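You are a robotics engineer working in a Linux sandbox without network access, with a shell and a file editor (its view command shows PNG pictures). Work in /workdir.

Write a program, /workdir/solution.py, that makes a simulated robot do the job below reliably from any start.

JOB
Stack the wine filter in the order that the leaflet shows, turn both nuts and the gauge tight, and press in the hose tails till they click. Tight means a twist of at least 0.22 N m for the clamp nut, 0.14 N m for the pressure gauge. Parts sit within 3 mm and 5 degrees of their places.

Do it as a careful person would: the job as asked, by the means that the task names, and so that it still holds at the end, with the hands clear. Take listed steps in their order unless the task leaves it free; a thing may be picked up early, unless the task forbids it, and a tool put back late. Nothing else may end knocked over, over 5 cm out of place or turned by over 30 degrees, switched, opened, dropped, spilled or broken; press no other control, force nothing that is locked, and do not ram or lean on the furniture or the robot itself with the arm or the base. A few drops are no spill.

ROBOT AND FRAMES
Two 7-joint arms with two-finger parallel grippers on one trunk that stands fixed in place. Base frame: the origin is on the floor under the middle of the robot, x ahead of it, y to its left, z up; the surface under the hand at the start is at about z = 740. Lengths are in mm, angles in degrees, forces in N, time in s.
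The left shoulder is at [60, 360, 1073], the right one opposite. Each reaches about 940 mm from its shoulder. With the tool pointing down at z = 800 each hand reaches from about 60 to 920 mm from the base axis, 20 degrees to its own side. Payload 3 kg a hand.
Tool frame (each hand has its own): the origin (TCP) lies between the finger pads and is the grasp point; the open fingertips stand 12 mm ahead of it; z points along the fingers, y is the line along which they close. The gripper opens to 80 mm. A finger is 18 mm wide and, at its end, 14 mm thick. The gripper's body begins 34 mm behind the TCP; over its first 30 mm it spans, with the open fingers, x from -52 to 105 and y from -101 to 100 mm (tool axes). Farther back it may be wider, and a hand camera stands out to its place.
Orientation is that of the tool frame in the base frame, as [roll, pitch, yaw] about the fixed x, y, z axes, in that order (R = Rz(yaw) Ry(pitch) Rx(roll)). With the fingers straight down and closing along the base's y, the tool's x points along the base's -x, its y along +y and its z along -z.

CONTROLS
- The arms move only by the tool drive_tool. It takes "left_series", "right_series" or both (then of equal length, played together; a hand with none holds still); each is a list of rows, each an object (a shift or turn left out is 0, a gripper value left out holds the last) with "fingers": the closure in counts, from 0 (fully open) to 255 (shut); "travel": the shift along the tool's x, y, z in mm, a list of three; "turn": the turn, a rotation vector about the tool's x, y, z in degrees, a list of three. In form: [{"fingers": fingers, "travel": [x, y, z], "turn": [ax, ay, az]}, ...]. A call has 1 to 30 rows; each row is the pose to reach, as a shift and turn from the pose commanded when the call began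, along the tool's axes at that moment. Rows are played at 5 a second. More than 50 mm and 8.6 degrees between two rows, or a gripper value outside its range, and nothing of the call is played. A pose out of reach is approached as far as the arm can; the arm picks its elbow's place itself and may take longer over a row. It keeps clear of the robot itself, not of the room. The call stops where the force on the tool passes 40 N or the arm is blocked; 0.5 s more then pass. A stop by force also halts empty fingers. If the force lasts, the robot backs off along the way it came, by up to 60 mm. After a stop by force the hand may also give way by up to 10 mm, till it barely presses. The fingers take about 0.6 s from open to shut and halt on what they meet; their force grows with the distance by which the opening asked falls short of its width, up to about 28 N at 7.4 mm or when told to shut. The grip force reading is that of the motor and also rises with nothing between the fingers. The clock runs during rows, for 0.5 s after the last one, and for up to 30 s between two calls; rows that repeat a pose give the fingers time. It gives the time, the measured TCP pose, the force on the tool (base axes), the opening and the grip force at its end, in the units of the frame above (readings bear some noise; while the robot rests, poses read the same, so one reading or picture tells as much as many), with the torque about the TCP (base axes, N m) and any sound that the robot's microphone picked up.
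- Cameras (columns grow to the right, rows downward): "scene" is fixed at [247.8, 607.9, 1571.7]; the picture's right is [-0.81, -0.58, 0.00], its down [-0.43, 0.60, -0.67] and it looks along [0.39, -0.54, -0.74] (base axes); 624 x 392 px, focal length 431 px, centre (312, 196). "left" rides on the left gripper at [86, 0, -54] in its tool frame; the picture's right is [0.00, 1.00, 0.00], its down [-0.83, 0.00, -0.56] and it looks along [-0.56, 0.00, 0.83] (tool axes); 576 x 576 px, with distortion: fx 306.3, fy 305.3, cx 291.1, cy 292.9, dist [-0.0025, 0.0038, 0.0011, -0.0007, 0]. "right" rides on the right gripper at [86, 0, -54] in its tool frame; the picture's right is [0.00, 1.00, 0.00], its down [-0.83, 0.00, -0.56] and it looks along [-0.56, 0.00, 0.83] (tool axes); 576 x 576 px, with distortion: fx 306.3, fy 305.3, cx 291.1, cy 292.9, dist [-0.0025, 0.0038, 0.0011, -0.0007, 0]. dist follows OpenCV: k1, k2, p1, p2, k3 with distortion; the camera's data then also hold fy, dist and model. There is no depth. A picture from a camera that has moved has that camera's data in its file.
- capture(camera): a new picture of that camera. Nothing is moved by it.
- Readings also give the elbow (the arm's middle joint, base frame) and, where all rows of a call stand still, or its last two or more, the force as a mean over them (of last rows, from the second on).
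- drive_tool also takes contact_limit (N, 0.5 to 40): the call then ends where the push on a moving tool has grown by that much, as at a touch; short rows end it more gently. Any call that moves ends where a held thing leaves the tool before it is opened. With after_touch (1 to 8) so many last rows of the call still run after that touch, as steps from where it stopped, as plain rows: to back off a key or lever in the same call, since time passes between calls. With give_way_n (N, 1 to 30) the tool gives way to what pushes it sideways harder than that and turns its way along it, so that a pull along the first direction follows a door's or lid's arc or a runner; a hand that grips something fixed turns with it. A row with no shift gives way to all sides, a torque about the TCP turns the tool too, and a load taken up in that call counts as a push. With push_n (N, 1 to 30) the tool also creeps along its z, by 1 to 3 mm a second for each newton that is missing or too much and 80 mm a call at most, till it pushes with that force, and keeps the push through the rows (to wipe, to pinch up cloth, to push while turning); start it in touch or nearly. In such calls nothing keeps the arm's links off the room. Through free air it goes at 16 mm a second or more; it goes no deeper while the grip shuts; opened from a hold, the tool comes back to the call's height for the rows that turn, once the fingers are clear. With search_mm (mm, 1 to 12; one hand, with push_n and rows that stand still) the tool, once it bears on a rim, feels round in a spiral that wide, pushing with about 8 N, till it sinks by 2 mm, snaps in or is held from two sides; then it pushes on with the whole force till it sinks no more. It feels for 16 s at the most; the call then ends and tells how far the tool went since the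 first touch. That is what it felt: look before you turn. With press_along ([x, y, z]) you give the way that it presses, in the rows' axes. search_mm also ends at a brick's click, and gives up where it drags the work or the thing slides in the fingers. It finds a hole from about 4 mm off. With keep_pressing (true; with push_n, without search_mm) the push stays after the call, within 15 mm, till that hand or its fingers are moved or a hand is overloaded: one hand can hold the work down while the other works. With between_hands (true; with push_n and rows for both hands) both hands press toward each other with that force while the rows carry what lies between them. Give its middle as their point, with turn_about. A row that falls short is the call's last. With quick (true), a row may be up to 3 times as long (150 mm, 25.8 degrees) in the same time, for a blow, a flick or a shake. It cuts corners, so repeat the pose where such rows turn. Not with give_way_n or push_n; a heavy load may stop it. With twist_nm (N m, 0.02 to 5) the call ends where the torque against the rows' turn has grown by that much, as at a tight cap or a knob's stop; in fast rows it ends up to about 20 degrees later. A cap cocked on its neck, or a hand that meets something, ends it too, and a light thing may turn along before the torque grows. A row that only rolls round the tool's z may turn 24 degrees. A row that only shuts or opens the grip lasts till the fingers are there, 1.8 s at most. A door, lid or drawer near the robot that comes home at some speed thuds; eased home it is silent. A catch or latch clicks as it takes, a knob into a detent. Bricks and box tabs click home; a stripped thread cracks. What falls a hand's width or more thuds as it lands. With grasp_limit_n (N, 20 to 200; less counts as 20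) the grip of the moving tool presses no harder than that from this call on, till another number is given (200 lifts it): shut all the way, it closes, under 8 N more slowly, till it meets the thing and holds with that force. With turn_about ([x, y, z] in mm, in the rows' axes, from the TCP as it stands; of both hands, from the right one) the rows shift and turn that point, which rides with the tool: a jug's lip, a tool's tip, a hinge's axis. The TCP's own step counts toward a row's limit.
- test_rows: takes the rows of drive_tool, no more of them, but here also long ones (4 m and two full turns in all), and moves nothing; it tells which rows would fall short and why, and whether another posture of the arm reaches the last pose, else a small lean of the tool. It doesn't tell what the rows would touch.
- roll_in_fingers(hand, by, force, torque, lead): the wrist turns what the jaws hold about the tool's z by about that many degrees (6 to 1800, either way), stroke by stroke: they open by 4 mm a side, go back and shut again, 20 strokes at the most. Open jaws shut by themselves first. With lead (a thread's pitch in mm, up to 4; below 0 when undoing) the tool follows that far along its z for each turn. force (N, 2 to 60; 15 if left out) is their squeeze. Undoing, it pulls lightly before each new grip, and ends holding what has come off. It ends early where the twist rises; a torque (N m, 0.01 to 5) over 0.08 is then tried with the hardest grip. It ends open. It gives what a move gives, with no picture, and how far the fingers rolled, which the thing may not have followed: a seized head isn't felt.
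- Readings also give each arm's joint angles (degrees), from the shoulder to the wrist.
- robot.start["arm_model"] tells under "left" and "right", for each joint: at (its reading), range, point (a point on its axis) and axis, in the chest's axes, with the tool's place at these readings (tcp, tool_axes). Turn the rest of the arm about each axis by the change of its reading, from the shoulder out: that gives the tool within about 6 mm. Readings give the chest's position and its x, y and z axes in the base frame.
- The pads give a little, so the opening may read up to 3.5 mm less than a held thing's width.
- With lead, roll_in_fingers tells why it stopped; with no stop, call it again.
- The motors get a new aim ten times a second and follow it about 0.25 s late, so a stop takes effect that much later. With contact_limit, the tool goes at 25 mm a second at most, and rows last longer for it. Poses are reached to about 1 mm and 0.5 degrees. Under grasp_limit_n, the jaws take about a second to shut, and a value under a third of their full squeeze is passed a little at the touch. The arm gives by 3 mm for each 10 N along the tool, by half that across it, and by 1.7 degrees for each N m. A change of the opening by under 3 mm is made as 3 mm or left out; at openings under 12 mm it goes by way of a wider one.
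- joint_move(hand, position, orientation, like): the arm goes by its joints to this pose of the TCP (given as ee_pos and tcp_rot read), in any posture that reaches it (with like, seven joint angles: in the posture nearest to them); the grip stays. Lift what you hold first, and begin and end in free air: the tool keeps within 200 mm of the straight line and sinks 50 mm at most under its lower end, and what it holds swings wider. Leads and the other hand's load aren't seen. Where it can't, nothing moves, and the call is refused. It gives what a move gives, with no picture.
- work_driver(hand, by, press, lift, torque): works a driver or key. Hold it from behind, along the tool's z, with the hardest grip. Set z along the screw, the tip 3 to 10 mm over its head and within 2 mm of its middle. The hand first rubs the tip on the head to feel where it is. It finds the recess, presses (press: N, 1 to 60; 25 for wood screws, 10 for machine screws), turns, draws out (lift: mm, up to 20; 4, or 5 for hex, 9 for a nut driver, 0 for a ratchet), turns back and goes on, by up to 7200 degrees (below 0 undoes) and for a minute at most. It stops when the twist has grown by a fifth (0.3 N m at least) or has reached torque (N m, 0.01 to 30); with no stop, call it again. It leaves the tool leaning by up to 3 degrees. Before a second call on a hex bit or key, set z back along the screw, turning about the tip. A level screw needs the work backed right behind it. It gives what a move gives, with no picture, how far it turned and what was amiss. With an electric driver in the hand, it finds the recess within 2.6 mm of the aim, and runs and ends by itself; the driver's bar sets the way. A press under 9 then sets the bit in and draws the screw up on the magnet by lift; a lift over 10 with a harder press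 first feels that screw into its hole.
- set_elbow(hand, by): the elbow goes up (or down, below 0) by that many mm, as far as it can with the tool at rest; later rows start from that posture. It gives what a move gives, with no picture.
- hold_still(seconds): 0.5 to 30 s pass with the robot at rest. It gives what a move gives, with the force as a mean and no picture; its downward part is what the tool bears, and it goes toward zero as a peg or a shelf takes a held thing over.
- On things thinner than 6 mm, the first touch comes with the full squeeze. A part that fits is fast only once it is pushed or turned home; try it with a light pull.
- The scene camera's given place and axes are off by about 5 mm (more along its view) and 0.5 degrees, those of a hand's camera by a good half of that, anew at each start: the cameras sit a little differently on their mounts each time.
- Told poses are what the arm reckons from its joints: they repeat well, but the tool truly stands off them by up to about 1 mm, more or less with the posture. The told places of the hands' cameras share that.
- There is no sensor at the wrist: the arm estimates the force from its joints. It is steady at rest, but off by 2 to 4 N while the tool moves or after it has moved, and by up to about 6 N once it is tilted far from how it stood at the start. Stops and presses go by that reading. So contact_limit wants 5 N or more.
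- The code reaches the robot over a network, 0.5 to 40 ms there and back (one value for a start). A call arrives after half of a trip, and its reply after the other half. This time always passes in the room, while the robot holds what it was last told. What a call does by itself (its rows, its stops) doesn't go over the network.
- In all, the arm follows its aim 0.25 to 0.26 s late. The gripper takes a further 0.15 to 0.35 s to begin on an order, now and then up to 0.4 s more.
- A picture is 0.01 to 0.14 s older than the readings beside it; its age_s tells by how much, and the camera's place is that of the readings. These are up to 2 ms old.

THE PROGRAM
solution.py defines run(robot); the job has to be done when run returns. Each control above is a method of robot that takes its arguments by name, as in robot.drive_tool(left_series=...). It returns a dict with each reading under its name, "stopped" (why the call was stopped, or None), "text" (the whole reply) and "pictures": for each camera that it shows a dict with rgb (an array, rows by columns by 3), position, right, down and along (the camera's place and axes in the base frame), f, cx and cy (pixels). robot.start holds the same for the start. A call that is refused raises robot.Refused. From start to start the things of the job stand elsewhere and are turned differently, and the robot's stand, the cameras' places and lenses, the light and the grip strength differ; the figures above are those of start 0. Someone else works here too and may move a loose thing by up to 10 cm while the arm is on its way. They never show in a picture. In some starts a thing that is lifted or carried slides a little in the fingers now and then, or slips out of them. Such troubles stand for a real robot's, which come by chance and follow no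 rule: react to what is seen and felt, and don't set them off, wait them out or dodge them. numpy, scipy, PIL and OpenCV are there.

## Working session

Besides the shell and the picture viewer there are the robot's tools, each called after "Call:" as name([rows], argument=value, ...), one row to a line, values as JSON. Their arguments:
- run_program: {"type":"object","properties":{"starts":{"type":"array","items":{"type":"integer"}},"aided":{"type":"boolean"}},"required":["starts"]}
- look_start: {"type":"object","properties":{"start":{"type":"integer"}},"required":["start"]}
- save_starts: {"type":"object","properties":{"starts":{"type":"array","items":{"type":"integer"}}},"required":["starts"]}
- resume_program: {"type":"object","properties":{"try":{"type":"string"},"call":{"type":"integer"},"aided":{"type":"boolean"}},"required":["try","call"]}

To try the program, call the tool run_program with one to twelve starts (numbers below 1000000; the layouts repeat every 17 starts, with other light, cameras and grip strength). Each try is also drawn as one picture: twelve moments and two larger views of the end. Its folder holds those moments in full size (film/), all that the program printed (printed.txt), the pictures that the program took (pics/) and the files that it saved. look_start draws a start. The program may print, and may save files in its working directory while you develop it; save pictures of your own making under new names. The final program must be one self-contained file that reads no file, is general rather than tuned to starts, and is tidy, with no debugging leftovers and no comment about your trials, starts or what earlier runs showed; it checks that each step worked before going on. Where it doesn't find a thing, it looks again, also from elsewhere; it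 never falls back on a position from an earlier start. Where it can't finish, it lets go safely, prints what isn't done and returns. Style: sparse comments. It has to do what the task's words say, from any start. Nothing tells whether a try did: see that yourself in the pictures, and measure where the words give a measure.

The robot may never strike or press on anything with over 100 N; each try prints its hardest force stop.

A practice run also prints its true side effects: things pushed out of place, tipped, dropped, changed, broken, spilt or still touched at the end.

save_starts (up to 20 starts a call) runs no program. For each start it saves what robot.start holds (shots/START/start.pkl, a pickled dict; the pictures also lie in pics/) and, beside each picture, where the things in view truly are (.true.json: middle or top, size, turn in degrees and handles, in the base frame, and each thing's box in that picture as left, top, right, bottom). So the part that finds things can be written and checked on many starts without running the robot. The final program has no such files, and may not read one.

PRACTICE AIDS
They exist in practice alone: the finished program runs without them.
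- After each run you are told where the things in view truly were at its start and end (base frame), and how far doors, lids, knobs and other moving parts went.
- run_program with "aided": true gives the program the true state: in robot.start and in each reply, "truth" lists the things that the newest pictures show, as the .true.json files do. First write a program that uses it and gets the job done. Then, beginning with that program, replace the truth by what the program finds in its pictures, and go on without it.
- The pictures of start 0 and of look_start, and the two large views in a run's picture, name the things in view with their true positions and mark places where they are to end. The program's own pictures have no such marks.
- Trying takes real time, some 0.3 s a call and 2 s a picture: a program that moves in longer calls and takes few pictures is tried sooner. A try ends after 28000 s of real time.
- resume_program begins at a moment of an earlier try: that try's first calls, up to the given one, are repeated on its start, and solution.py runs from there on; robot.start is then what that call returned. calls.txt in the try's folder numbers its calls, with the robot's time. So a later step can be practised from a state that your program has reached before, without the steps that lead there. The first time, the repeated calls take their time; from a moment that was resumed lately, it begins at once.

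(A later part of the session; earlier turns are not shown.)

View /workdir/view/a.png

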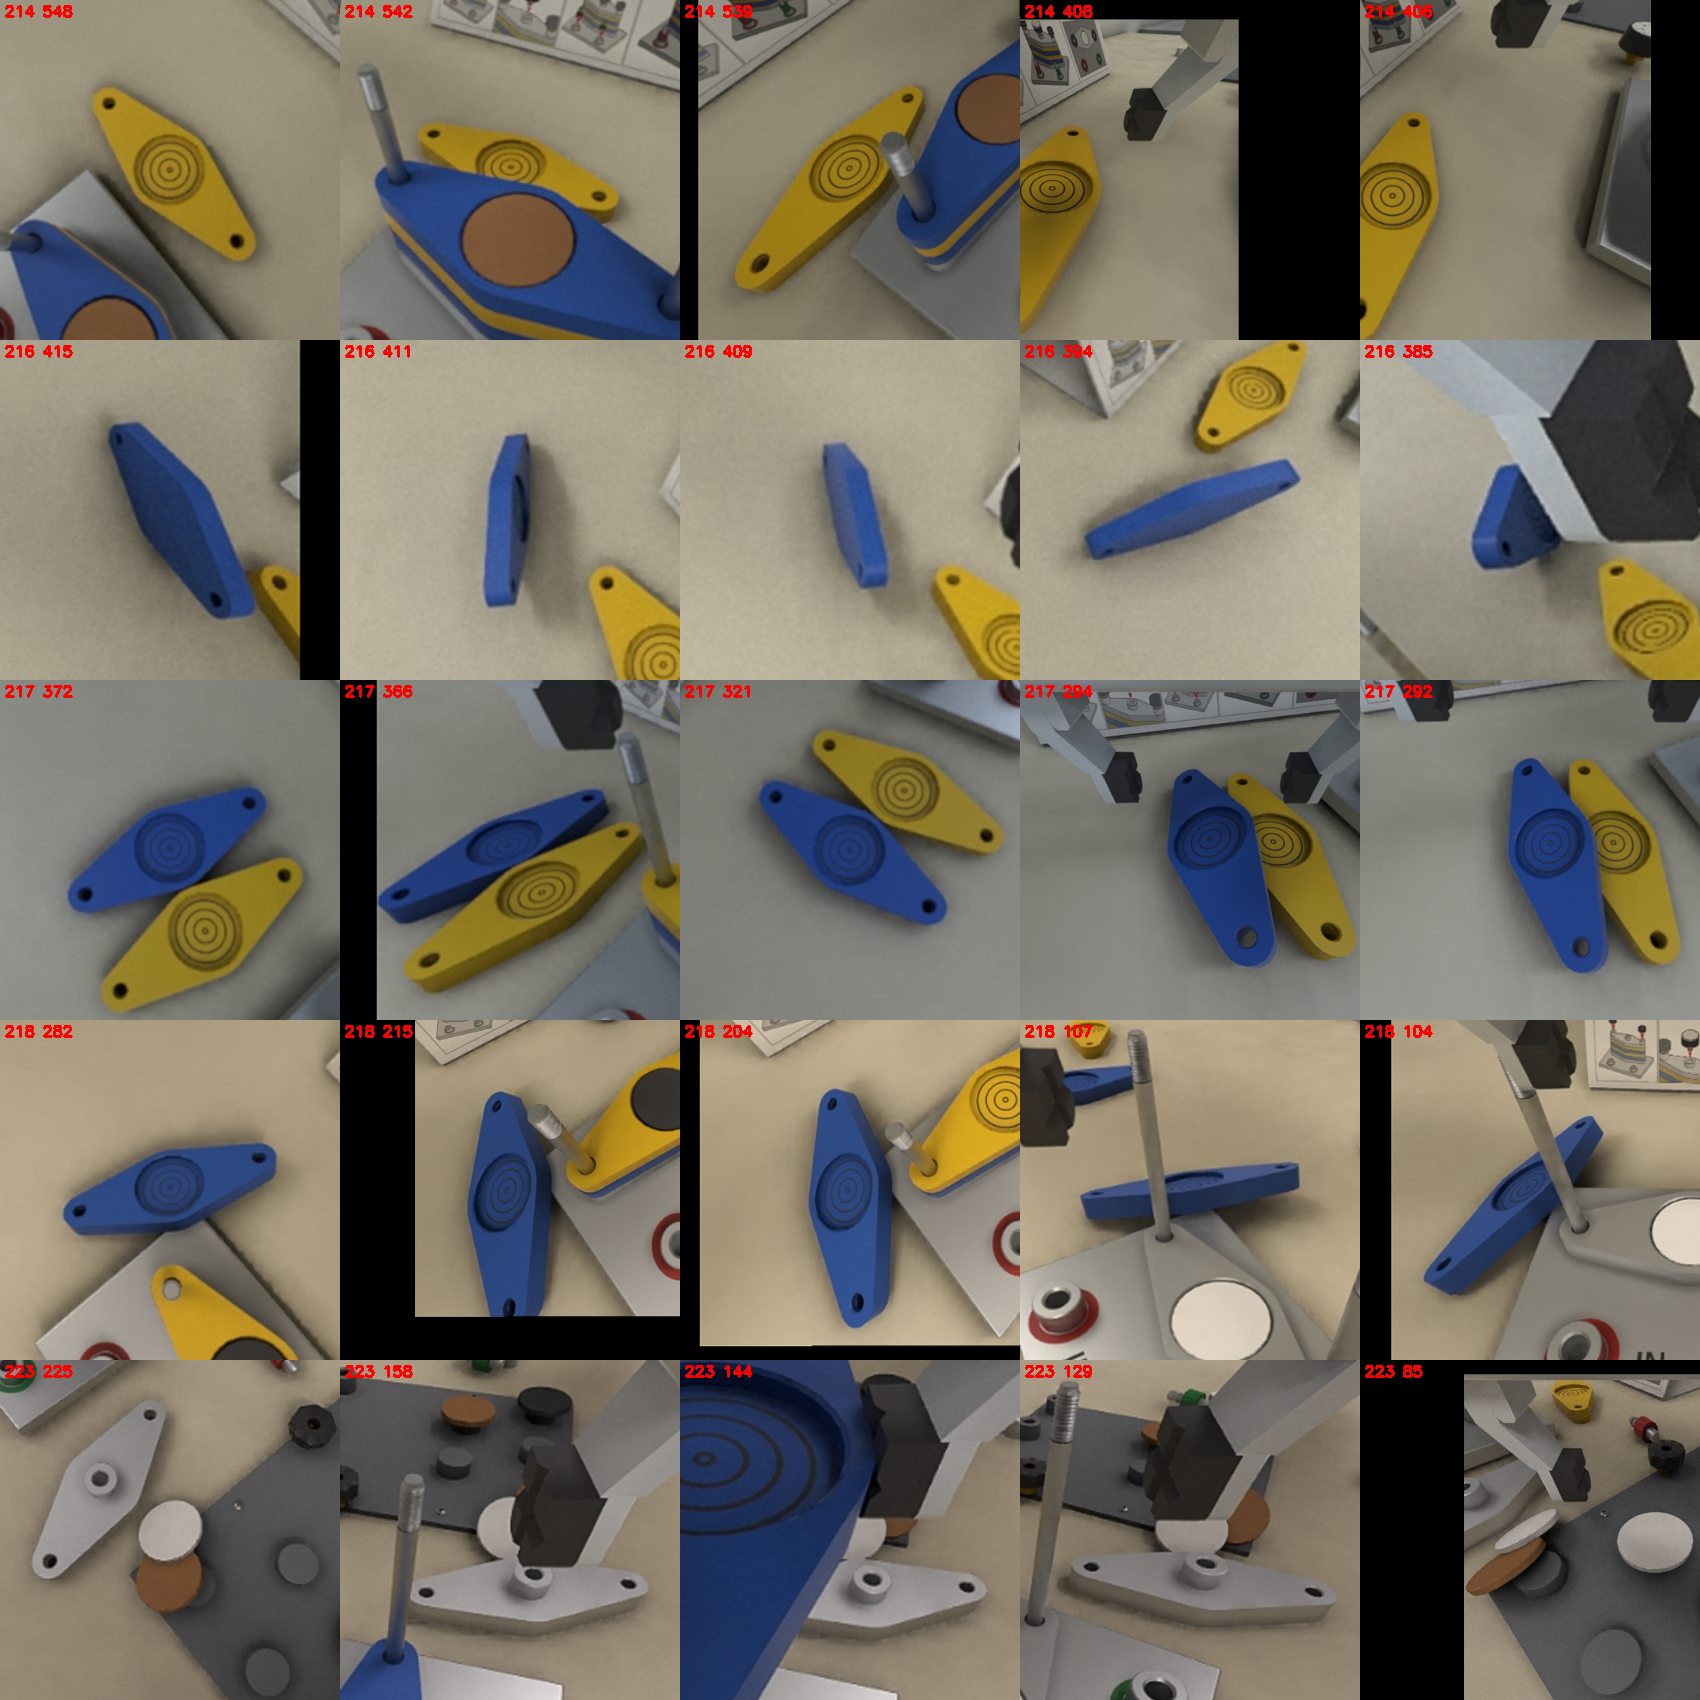

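```bash
cd /workdir; ls; wc -l src/*.py dev/*.py; cat src/a_core.py src/b_kit.py
```

```text
__pycache__
build.sh
dev
pics
resume.pkl
runs
shots
solution.py
src
start0
view
   241 src/a_core.py
   192 src/b_kit.py
   222 src/c_see.py
   188 src/d_world.py
   349 src/e_arm.py
   675 src/f_job.py
    93 src/z_dev.py
     5 dev/S.py
  1960 dev/_s.py
    29 dev/an1.py
    13 dev/ba0.py
    50 dev/ba1.py
    18 dev/cam.py
    24 dev/cases.py
    28 dev/col.py
    19 dev/d1.py
    35 dev/dbg.py
    14 dev/e1.py
    29 dev/e2.py
    37 dev/e3.py
    30 dev/e4.py
    12 dev/e5.py
    20 dev/e6.py
    14 dev/e7.py
    10 dev/e8.py
     2 dev/ed.py
    17 dev/evhand.py
    13 dev/g1.py
     8 dev/g2.py
    12 dev/h1.py
    26 dev/h2.py
    13 dev/h3.py
    17 dev/h4.py
    17 dev/h5.py
    19 dev/h6.py
    19 dev/h7.py
    14 dev/h8.py
     6 dev/lay.py
    35 dev/lib0.py
    39 dev/lib1.py
     5 dev/m.py
    27 dev/m_base.py
    27 dev/m_base2.py
    26 dev/m_leaf.py
    46 dev/m_plate.py
    19 dev/m_tray.py
    22 dev/meas.py
    25 dev/mkhand.py
    11 dev/mont.py
   275 dev/p1_core.py
   112 dev/p2_shapes.py
    31 dev/rv.py
    15 dev/t1.py
    19 dev/t2.py
    14 dev/t3.py
    20 dev/t4.py
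    35 dev/t_find.py
    21 dev/t_plan.py
    26 dev/t_true.py
     7 dev/tr.py
    10 dev/v2.py
    16 dev/v3.py
     4 dev/v_surv.py
    19 dev/x1.py
    28 dev/x_both.py
    27 dev/x_disc.py
    21 dev/x_drop.py
     7 dev/x_fast.py
    22 dev/x_plate.py
    16 dev/x_t.py
  5517 total
"""Assembles the wine filter.

Every thing is known by its shape and colours. It is found by its colours in the hand cameras' pictures and then
measured by laying its edges on those in the pictures. Each part is looked at before it is gripped, measured again in
the fingers, lowered till it touches, and looked at once more in its place.
"""
import itertools
from functools import cached_property

import cv2
import numpy as np
from scipy import ndimage
from scipy.spatial.transform import Rotation

TABLE = 740.0
UP = np.array([0.0, 0.0, 1.0])


# ---------------------------------------------------------------- geometry

def norm(v):
    return np.sqrt(np.square(v).sum(-1))


def unit(v):
    return v / (norm(v)[..., None] + 1e-12)


def turn(vec):
    return cv2.Rodrigues(np.radians(np.asarray(vec, float)))[0]


def turn_of(R):
    return Rotation.from_matrix(R[:3, :3]).as_rotvec(degrees=True)


def pose(p=(0, 0, 0), R=None):
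    T = np.eye(4)
    T[:3, 3] = p
    if R is not None:
        T[:3, :3] = R
    return T


def flat(p, yaw=0.0):
    return pose(p, turn([0, 0, yaw]))


def inv(T):
    return pose(-T[:3, :3].T @ T[:3, 3], T[:3, :3].T)


def carry(T, P):
    return np.asarray(P, float) @ T[:3, :3].T + T[:3, 3]


def shifted(T, d):
    return pose(T[:3, 3] + d, T[:3, :3])


def nudged(T, x, about=None):
    """T shifted by x[:3] and turned by x[3:], both along the outer frame's axes."""
    about = T[:3, 3] if about is None else about
    R = turn(x[3:6])
    return pose(about + x[:3] + R @ (T[:3, 3] - about), R @ T[:3, :3])


def heading(v):
    return np.degrees(np.arctan2(v[1], v[0]))


def way(angle):
    return np.array([np.cos(np.radians(angle)), np.sin(np.radians(angle)), 0.0])


def wrap(angle, period=360.0):
    return (angle + period / 2) % period - period / 2


def between(a, b):
    return np.degrees(np.arccos(np.clip((unit(a) * unit(b)).sum(-1), -1, 1)))


def square_to(v, axis):
    return unit(v - (v * axis).sum(-1, keepdims=True) * axis)


def apart(a, b):
    return np.hypot(a[0] - b[0], a[1] - b[1])


def aligning(a, b):
    return turn(unit(np.cross(a, b) + [1e-9, 0, 0]) * between(a, b))


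def lattice(*axes):
    return np.stack(np.meshgrid(*axes, indexing="ij"), -1).reshape(-1, len(axes))


def first_good(tries, merit, enough):
    """The first of the tries that is good enough, or else the best."""
    made = []
    for result in tries:
        made.append(result)
        if merit(result) > enough:
            break
    return max(made, key=merit)


# ---------------------------------------------------------------- shapes

# Bounds of log brightness, red over green and yellow over blue, all against the table top.
PAINTS = {
    "table": ((-0.9, 0.3), (-0.035, 0.04), (-0.055, 0.08)),
    "white": ((-0.35, 0.8), (-0.09, 0.02), (-0.22, -0.06)),
    "grey": ((-0.6, 0.7), (-0.11, 0.0), (-0.27, -0.08)),
    "steel": ((-1.3, 0.8), (-0.13, 0.03), (-0.3, -0.055)),
    "slate": ((-1.0, -0.33), (-0.14, -0.02), (-0.32, -0.11)),
    "black": ((-4.0, -0.85), (-0.25, 0.15), (-0.45, 0.12)),
    "hole": ((-4.0, -0.5), (-1.0, 1.0), (-1.5, 2.0)),
    "blue": ((-2.0, 0.1), (-0.85, -0.22), (-1.5, -0.5)),
    "yellow": ((-1.6, 0.2), (0.04, 0.33), (0.8, 2.3)),
    "brown": ((-1.4, -0.1), (0.19, 0.42), (0.26, 0.7)),
    "brass": ((-2.2, 0.3), (0.06, 0.5), (0.35, 2.3)),
    "red": ((-2.2, 0.0), (0.5, 1.8), (0.05, 1.0)),
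    "green": ((-2.2, 0.0), (-1.4, -0.3), (-0.25, 0.5)),
}
PAINT_NUMBER = {name: i for i, name in enumerate(PAINTS)}


class Prism:
    """An upright solid; side gives the distance from its outline."""

    def __init__(self, side, lo, hi, paint):
        self.side, self.lo, self.hi, self.paint = side, np.array(lo, float), np.array(hi, float), paint

    def distance(self, X):
        side = self.side(X[:, 0], X[:, 1])
        cap = np.maximum(self.lo[2] - X[:, 2], X[:, 2] - self.hi[2])
        return np.minimum(np.maximum(side, cap), 0) + np.hypot(np.maximum(side, 0), np.maximum(cap, 0))


def cylinder(r, z0, z1, paint, at=(0, 0)):
    return Prism(lambda x, y: np.hypot(x - at[0], y - at[1]) - r,
                 (at[0] - r, at[1] - r, z0), (at[0] + r, at[1] + r, z1), paint)


def block(xs, ys, zs, paint="grey"):
    def side(x, y):
        x, y = np.maximum(xs[0] - x, x - xs[1]), np.maximum(ys[0] - y, y - ys[1])
        return np.minimum(np.maximum(x, y), 0) + np.hypot(np.maximum(x, 0), np.maximum(y, 0))
    return Prism(side, *zip(xs, ys, zs), paint)


class Shape:
    """The solids, coloured spots and edges of a thing, in its own frame."""

    def __init__(self, *solids):
        self.solids, self.spots, self.curves, self.flanks = list(solids), [], [], []
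        self.sides_seen = {}

    def curve(self, P, tangent, weight=1.0, dark=False):
        self.curves.append(np.c_[P, tangent, np.full(len(P), weight), np.full(len(P), dark)])

    def ring(self, r, z, at=(0, 0), n=40, **how):
        a = np.arange(n) * 2 * np.pi / n
        self.curve(np.c_[at[0] + r * np.cos(a), at[1] + r * np.sin(a), np.full(n, z)],
                   np.c_[-np.sin(a), np.cos(a), np.zeros(n)], **how)

    def line(self, a, b, n=24, **how):
        a, b = np.array(a, float), np.array(b, float)
        self.curve(a + np.linspace(0.06, 0.94, n)[:, None] * (b - a), np.tile(unit(b - a), (n, 1)), **how)

    def rectangle(self, xs, ys, z, **how):
        for x, y in zip(xs, ys):
            self.line((x, ys[0], z), (x, ys[1], z), **how)
            self.line((xs[0], y, z), (xs[1], y, z), **how)

    def flank(self, r, z0, z1, at=(0, 0), weight=1.0):
        self.flanks.append((r, np.linspace(z0, z1, int(4 + (z1 - z0) ** 0.65))[1:-1], np.array(at, float), weight))

    def finish(self, step):
        """Spreads points over the surface, step apart."""
        self.lo = np.min([solid.lo for solid in self.solids], axis=0)
        self.hi = np.max([solid.hi for solid in self.solids], axis=0)
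        self.middle = (self.lo + self.hi) / 2
        self.radius = norm(self.hi - self.lo) / 2
        found = []
        for solid in self.solids:
            counts = np.maximum(np.round((solid.hi - solid.lo) / step), 1).astype(int)
            X = lattice(*(lo + (hi - lo) * (np.arange(n + 2) - 0.5) / n for lo, hi, n in zip(solid.lo, solid.hi, counts)))
            d = solid.distance(X)
            X, d = X[(d > 0) & (d < step)], d[(d > 0) & (d < step)]
            normal = unit(np.stack([solid.distance(X + 0.01 * e) - d for e in np.eye(3)], 1))
            X = X - d[:, None] * normal
            found.append(np.c_[X, normal, np.full(len(X), PAINT_NUMBER[solid.paint])][self.distance(X + normal) > 0.3])
        found = np.vstack(found)
        self.points, self.normals, self.paints = found[:, :3], found[:, 3:6], found[:, 6].astype(int)
        for spot in self.spots:
            self.paints[spot.distance(self.points) < 0.01] = PAINT_NUMBER[spot.paint]
        return self

    def distance(self, X):
        return np.min([solid.distance(X) for solid in self.solids], axis=0)

    def hides(self, P, eye, margin=-0.25):
        span, to = norm(eye - P), unit(eye - P)
        gone, hidden, live = np.full(len(P), 0.6), np.zeros(len(P), bool), np.arange(len(P))
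        for step in range(40):
            if not len(live):
                break
            d = self.distance(P[live] + to[live] * gone[live, None])
            hidden[live[d < margin]] = True
            gone[live] += np.maximum(d - margin, 0.6 + 0.08 * step)
            live = live[(d >= margin) & (gone[live] < span[live] - 20)]
        return hidden

    def side_seen(self, eye):
        """The surface points that an eye sees, with weights that also give the lesser colours a say."""
        key = tuple(np.round(unit(eye - self.middle) * 5))
        if key not in self.sides_seen:
            facing = (unit(eye - self.points) * self.normals).sum(1)
            seen = np.flatnonzero(facing > 0.15)
            seen = seen[~self.hides(self.points[seen], eye)]
            area = np.bincount(self.paints[seen], facing[seen])
            self.sides_seen[key] = seen, facing[seen] / np.sqrt(area[self.paints[seen]] + 3)
        return self.sides_seen[key]

    def edges(self, eye):
        rows = list(self.curves)
        for r, zs, at, weight in self.flanks:
            to = eye[:2] - at
            spread = np.arccos(min(1.0, r / (np.hypot(*to) + 1e-9)))
            for a in np.arctan2(to[1], to[0]) + np.array([-spread, spread]):
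                row = np.tile([at[0] + r * np.cos(a), at[1] + r * np.sin(a), 0, 0, 0, 1, weight * (spread > 0.3), 0],
                              (len(zs), 1))
                row[:, 2] = zs
                rows.append(row)
        return np.vstack(rows)


# ---------------------------------------------------------------- the kit

ROD_SPAN, ROD_TOP = 65.0, 139.0
DECK, FIRST_TOP, PORT_TOP = 17.3, 31.8, 30.7
DECK_X, DECK_Y = (-89.5, 44.7), (-94.0, 94.0)
PORTS = {"red tail": (-65.0, 52.0), "green tail": (-65.0, -52.0)}
WAIST, TIP = 29.0, 12.0
FACE_ANGLE = np.degrees(np.arcsin((WAIST - TIP) / ROD_SPAN))
PITCH, PLATE, RECESS, RECESS_RADIUS, GROOVES = 15.0, 14.8, 4.5, 24.5, (7.47, 13.5, 19.5)
HEAD, BOSS, SPACER, SPIGOT, STEM = 14.3, 25.7, 15.8, 11.3, 9.0
TRAY_X, TRAY_Y, TRAY_TOP = (-120.5, 120.5), (-105.8, 105.8), 5.0
POSTS, POST_TOP = ((-86.5, -70), (-86.5, 0), (-86.5, 70), (-23.5, -35), (-23.5, 35)), 17.0
SOCKETS, SOCKET_TOP = ((96.8, -75), (96.8, 0), (96.8, 75)), 21.3


def lozenge(z0, z1, paint, bore=0.0, across=False):
    s, c = np.sin(np.radians(FACE_ANGLE)), np.cos(np.radians(FACE_ANGLE))

    def side(x, y):
        x, y = (np.abs(y), np.abs(x)) if across else (np.abs(x), np.abs(y))
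        along, rho = x * c - y * s, np.hypot(x, y)
        d = np.where(along < 0, rho - WAIST, np.where(along > ROD_SPAN * c, np.hypot(x - ROD_SPAN, y) - TIP,
                                                      x * s + y * c - WAIST))
        return np.maximum(d, bore - rho) if bore else d
    half = (WAIST, ROD_SPAN + TIP) if across else (ROD_SPAN + TIP, WAIST)
    return Prism(side, (-half[0], -half[1], z0), (*half, z1), paint)


def turned_shape(*sections):
    shape = Shape()
    for r, z0, z1, paint, weight in sections:
        shape.solids.append(cylinder(r, z0, z1, paint))
        shape.flank(r, z0, z1, weight=weight)
    return shape


def disc_shape(paint):
    shape = Shape(cylinder(23.5, 0, 4.5, paint))
    shape.ring(23.5, 4.3, n=64)
    shape.ring(23.5, 0.2, n=64, weight=1.2)
    return shape.finish(4)


def plate_shape(paint, head=False):
    top = HEAD if head else PLATE
    if head:
        shape = Shape(lozenge(0, top, paint), cylinder(11.9, 0, BOSS, paint))
        shape.spots.append(cylinder(5.3, BOSS - 1, BOSS, "hole"))
        shape.ring(11.9, BOSS, n=30)
        shape.ring(5.3, BOSS, n=20)
        shape.flank(11.9, top, BOSS)
    else:
        shape = Shape(lozenge(0, top - RECESS, paint), lozenge(top - RECESS, top, paint, RECESS_RADIUS))
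        shape.ring(RECESS_RADIUS, top, weight=0.5)
        for r in GROOVES:
            shape.ring(r, top - RECESS + 0.3, n=30, dark=True)
    a = np.radians(np.r_[np.array([0.3, 0.9]) * FACE_ANGLE, np.full(12, FACE_ANGLE), np.linspace(26, 83, 5)])
    u = np.r_[0, 0, np.linspace(0.04, 0.96, 12), np.ones(5)]
    r = WAIST + u * (TIP - WAIST)
    for z, weight in ((top, 1.0), (0.2, 0.6)):
        for mirror in lattice((1, -1), (1, -1), (1,)):
            shape.curve(np.c_[u * ROD_SPAN + r * np.sin(a), r * np.cos(a), np.full(len(a), z)] * mirror,
                        np.c_[np.cos(a), -np.sin(a), np.zeros(len(a))] * mirror, weight)
        for x in (-ROD_SPAN, ROD_SPAN):
            shape.ring(4.45, z, (x, 0), 16)
    return shape.finish(5)


def spacer_shape():
    shape = turned_shape((11, 0, SPACER, "white", 1))
    shape.spots.append(cylinder(4.3, 0, SPACER, "hole"))
    for z in (0.65, SPACER - 0.2):
        shape.ring(11, z)
        shape.ring(4.55, z, n=24)
    return shape.finish(2.2)


def nut_shape():
    shape = turned_shape((8.4, 0, 8.5, "brass", 1), (16, 8.5, 20, "black", 0.5))
    shape.spots.append(cylinder(4.5, 0, 20, "hole"))
    shape.ring(16, 19.8, weight=0.6)
    shape.ring(16, 8.8, weight=0.6)
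    shape.ring(4.8, 20, n=24)
    shape.ring(8.4, 0, n=24)
    shape.ring(4.3, 0, n=16)
    return shape.finish(3)


def gauge_shape():
    shape = turned_shape((4.65, 0, STEM, "brass", 1), (8, STEM, 19, "brass", 0.4), (19.85, 19, 39, "black", 1))
    shape.spots.append(cylinder(18, 38, 39, "white"))
    shape.ring(19.85, 19.6, n=48)
    shape.ring(19.85, 37.9, n=48, weight=0.6)
    shape.ring(17.55, 39.2, n=48)
    shape.ring(3.7, 0, n=12)
    return shape.finish(3.5)


def tail_shape(paint):
    shape = turned_shape((5.6, 0, SPIGOT, "steel", 1), (10.8, SPIGOT, 29, paint, 1), (4.8, 29, 50, "steel", 0.7))
    shape.ring(10.8, SPIGOT + 0.4, weight=0.7)
    shape.ring(10.8, 28.5)
    shape.ring(4.9, 0, n=14)
    shape.ring(4.25, 50, n=28)
    for z in (29, 36, 43):
        shape.ring(5.45, z, n=20, weight=0.45)
    return shape.finish(2.5)


def base_shape():
    shape = Shape(block(DECK_X, DECK_Y, (0, DECK)), lozenge(DECK, FIRST_TOP - RECESS, "grey", across=True),
                  lozenge(DECK, FIRST_TOP, "grey", RECESS_RADIUS, across=True))
    shape.rectangle(DECK_X, DECK_Y, DECK + 0.3, weight=0.5)
    for r in GROOVES:
        shape.ring(r, FIRST_TOP - RECESS + 0.3, n=30, dark=True)
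    for paint, port, y in zip(("red", "green"), PORTS.values(), (ROD_SPAN, -ROD_SPAN)):
        shape.solids += [cylinder(11.85, DECK, PORT_TOP, "steel", port), cylinder(4, DECK, ROD_TOP, "steel", (0, y))]
        shape.spots.append(cylinder(17.5, DECK - 1, DECK + 0.3, paint, port))
        shape.ring(17.75, DECK + 0.3, port)
        shape.ring(11.85, PORT_TOP - 0.4, port, 30, weight=0.5)
        shape.ring(5.9, PORT_TOP - 0.4, port, 20, weight=0.5)
        shape.flank(3.95, FIRST_TOP + 3, ROD_TOP - 2, (0, y), 0.6)
    return shape.finish(6)


def tray_shape():
    shape = Shape(block(TRAY_X, TRAY_Y, (0, TRAY_TOP), "slate"), *(cylinder(15, 0, POST_TOP, "slate", p) for p in POSTS))
    shape.rectangle(TRAY_X, TRAY_Y, TRAY_TOP, n=40)
    for p in SOCKETS:
        shape.solids.append(cylinder(11.75, 0, SOCKET_TOP, "slate", p))
        shape.ring(11.75, SOCKET_TOP, p, 20, weight=0.5)
        shape.ring(5.7, SOCKET_TOP, p, 20)
    return shape.finish(10)


class Kind:
    """A sort of part: its shape, its main colour and that patch's radius, the slopes of its axis at which it can
    rest, and the width and height at which it is gripped."""

    def __init__(self, name, count, shape, paints, patch, rests, width=0, grip=0):
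        self.name, self.count, self.shape, self.paints, self.patch = name, count, shape, paints.split(), patch
        self.rests, self.width, self.grip = rests, width, grip
        self.family = name.split()[-1]
        widest = max(shape.solids, key=lambda solid: solid.hi[0])
        self.core = (widest.lo[2] + widest.hi[2]) / 2

    def height(self, slope):
        """How high its middle is over what it touches."""
        down, across = way(slope)[:2]
        return max(solid.hi[0] * across + (self.shape.middle[2] - z) * down
                   for solid in self.shape.solids for z in (solid.lo[2], solid.hi[2]))

    def end_for_end(self, T):
        return T @ pose(2 * self.core * UP, turn([180, 0, 0]))

    def resting(self, spot, slope, yaw):
        R = turn([0, 0, yaw]) @ turn([0, slope, 0])
        return pose(spot + self.height(slope) * UP - R @ self.shape.middle, R)


KINDS = {kind.name: kind for kind in (
    *(Kind(f"{c} disc", n, disc_shape(c), c, 23, [0], 47, 7) for c, n in (("white", 2), ("black", 1), ("brown", 2))),
    *(Kind(f"{c} plate", 2, plate_shape(c), c, 29, [0], 58, 14.5) for c in ("blue", "yellow")),
    Kind("head plate", 1, plate_shape("grey", head=True), "grey", 29, [0], 58, 14.5),
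    Kind("spacer", 2, spacer_shape(), "white", 11, [0, 90], 22, 15),
    Kind("nut", 2, nut_shape(), "black brass", 16, [0, 48, 90, 180], 33, 17),
    Kind("gauge", 1, gauge_shape(), "black white", 20, [0, 51, 90, 180], 40, 32),
    *(Kind(f"{c} tail", 1, tail_shape(c), c, 10, [90, 0], 21.6, 26) for c in ("red", "green")))}
BASE, TRAY = base_shape(), tray_shape()
RODS = Shape(*(solid for solid in BASE.solids if solid.hi[2] == ROD_TOP))
TRAY_KIND = Kind("tray", 1, TRAY, "slate", 100, [0])

# The leaflet's x runs up the page and its y to the page's left, from the middle of its lower edge.
LEAFLET = Shape(block((0, 297), (-210, 210), (-4, 0), "steel"))
LEAFLET.rectangle((0, 297), (-210, 210), 0, n=40)
LEAFLET.finish(15)
LEAFLET_STANCE = pose((0, 0, 4), turn([0, -60, 0]))
LEAFLET_STAND = Shape(block((0, 190), (-205, 205), (0, 2)), block((100, 185), (-125, 125), (0, 170))).finish(50)

FINGER = Shape(block((-9, 9), (0, 14), (-8, 12)), block((-10, 10), (5, 19), (-18, -8)),
               block((-11, 11), (10, 26), (-34, -18))).finish(4)
PALM = Shape(block((-20, 20), (-101, 101), (-112, -34)), block((-52, -32), (-16, 16), (-83, -46)),
             block((75, 104), (-12, 12), (-76, -48)), block((100, 112), (-12, 12), (-85, -60)),
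             block((20, 55), (-6, 6), (-102, -80)), block((55, 85), (-6, 6), (-90, -68)),
             block((-32, 32), (-95, 105), (-150, -112)), cylinder(46, -260, -112, "grey")).finish(7)
MOUNT = pose((86, 0, -54), turn([0, -34.15, 0]) @ turn([0, 0, 90]))


def hand_parts(tool, opening):
    return [(FINGER, tool @ flat((0, s * opening / 2, 0), 90 - 90 * s)) for s in (1, -1)] + [(PALM, tool)]
```

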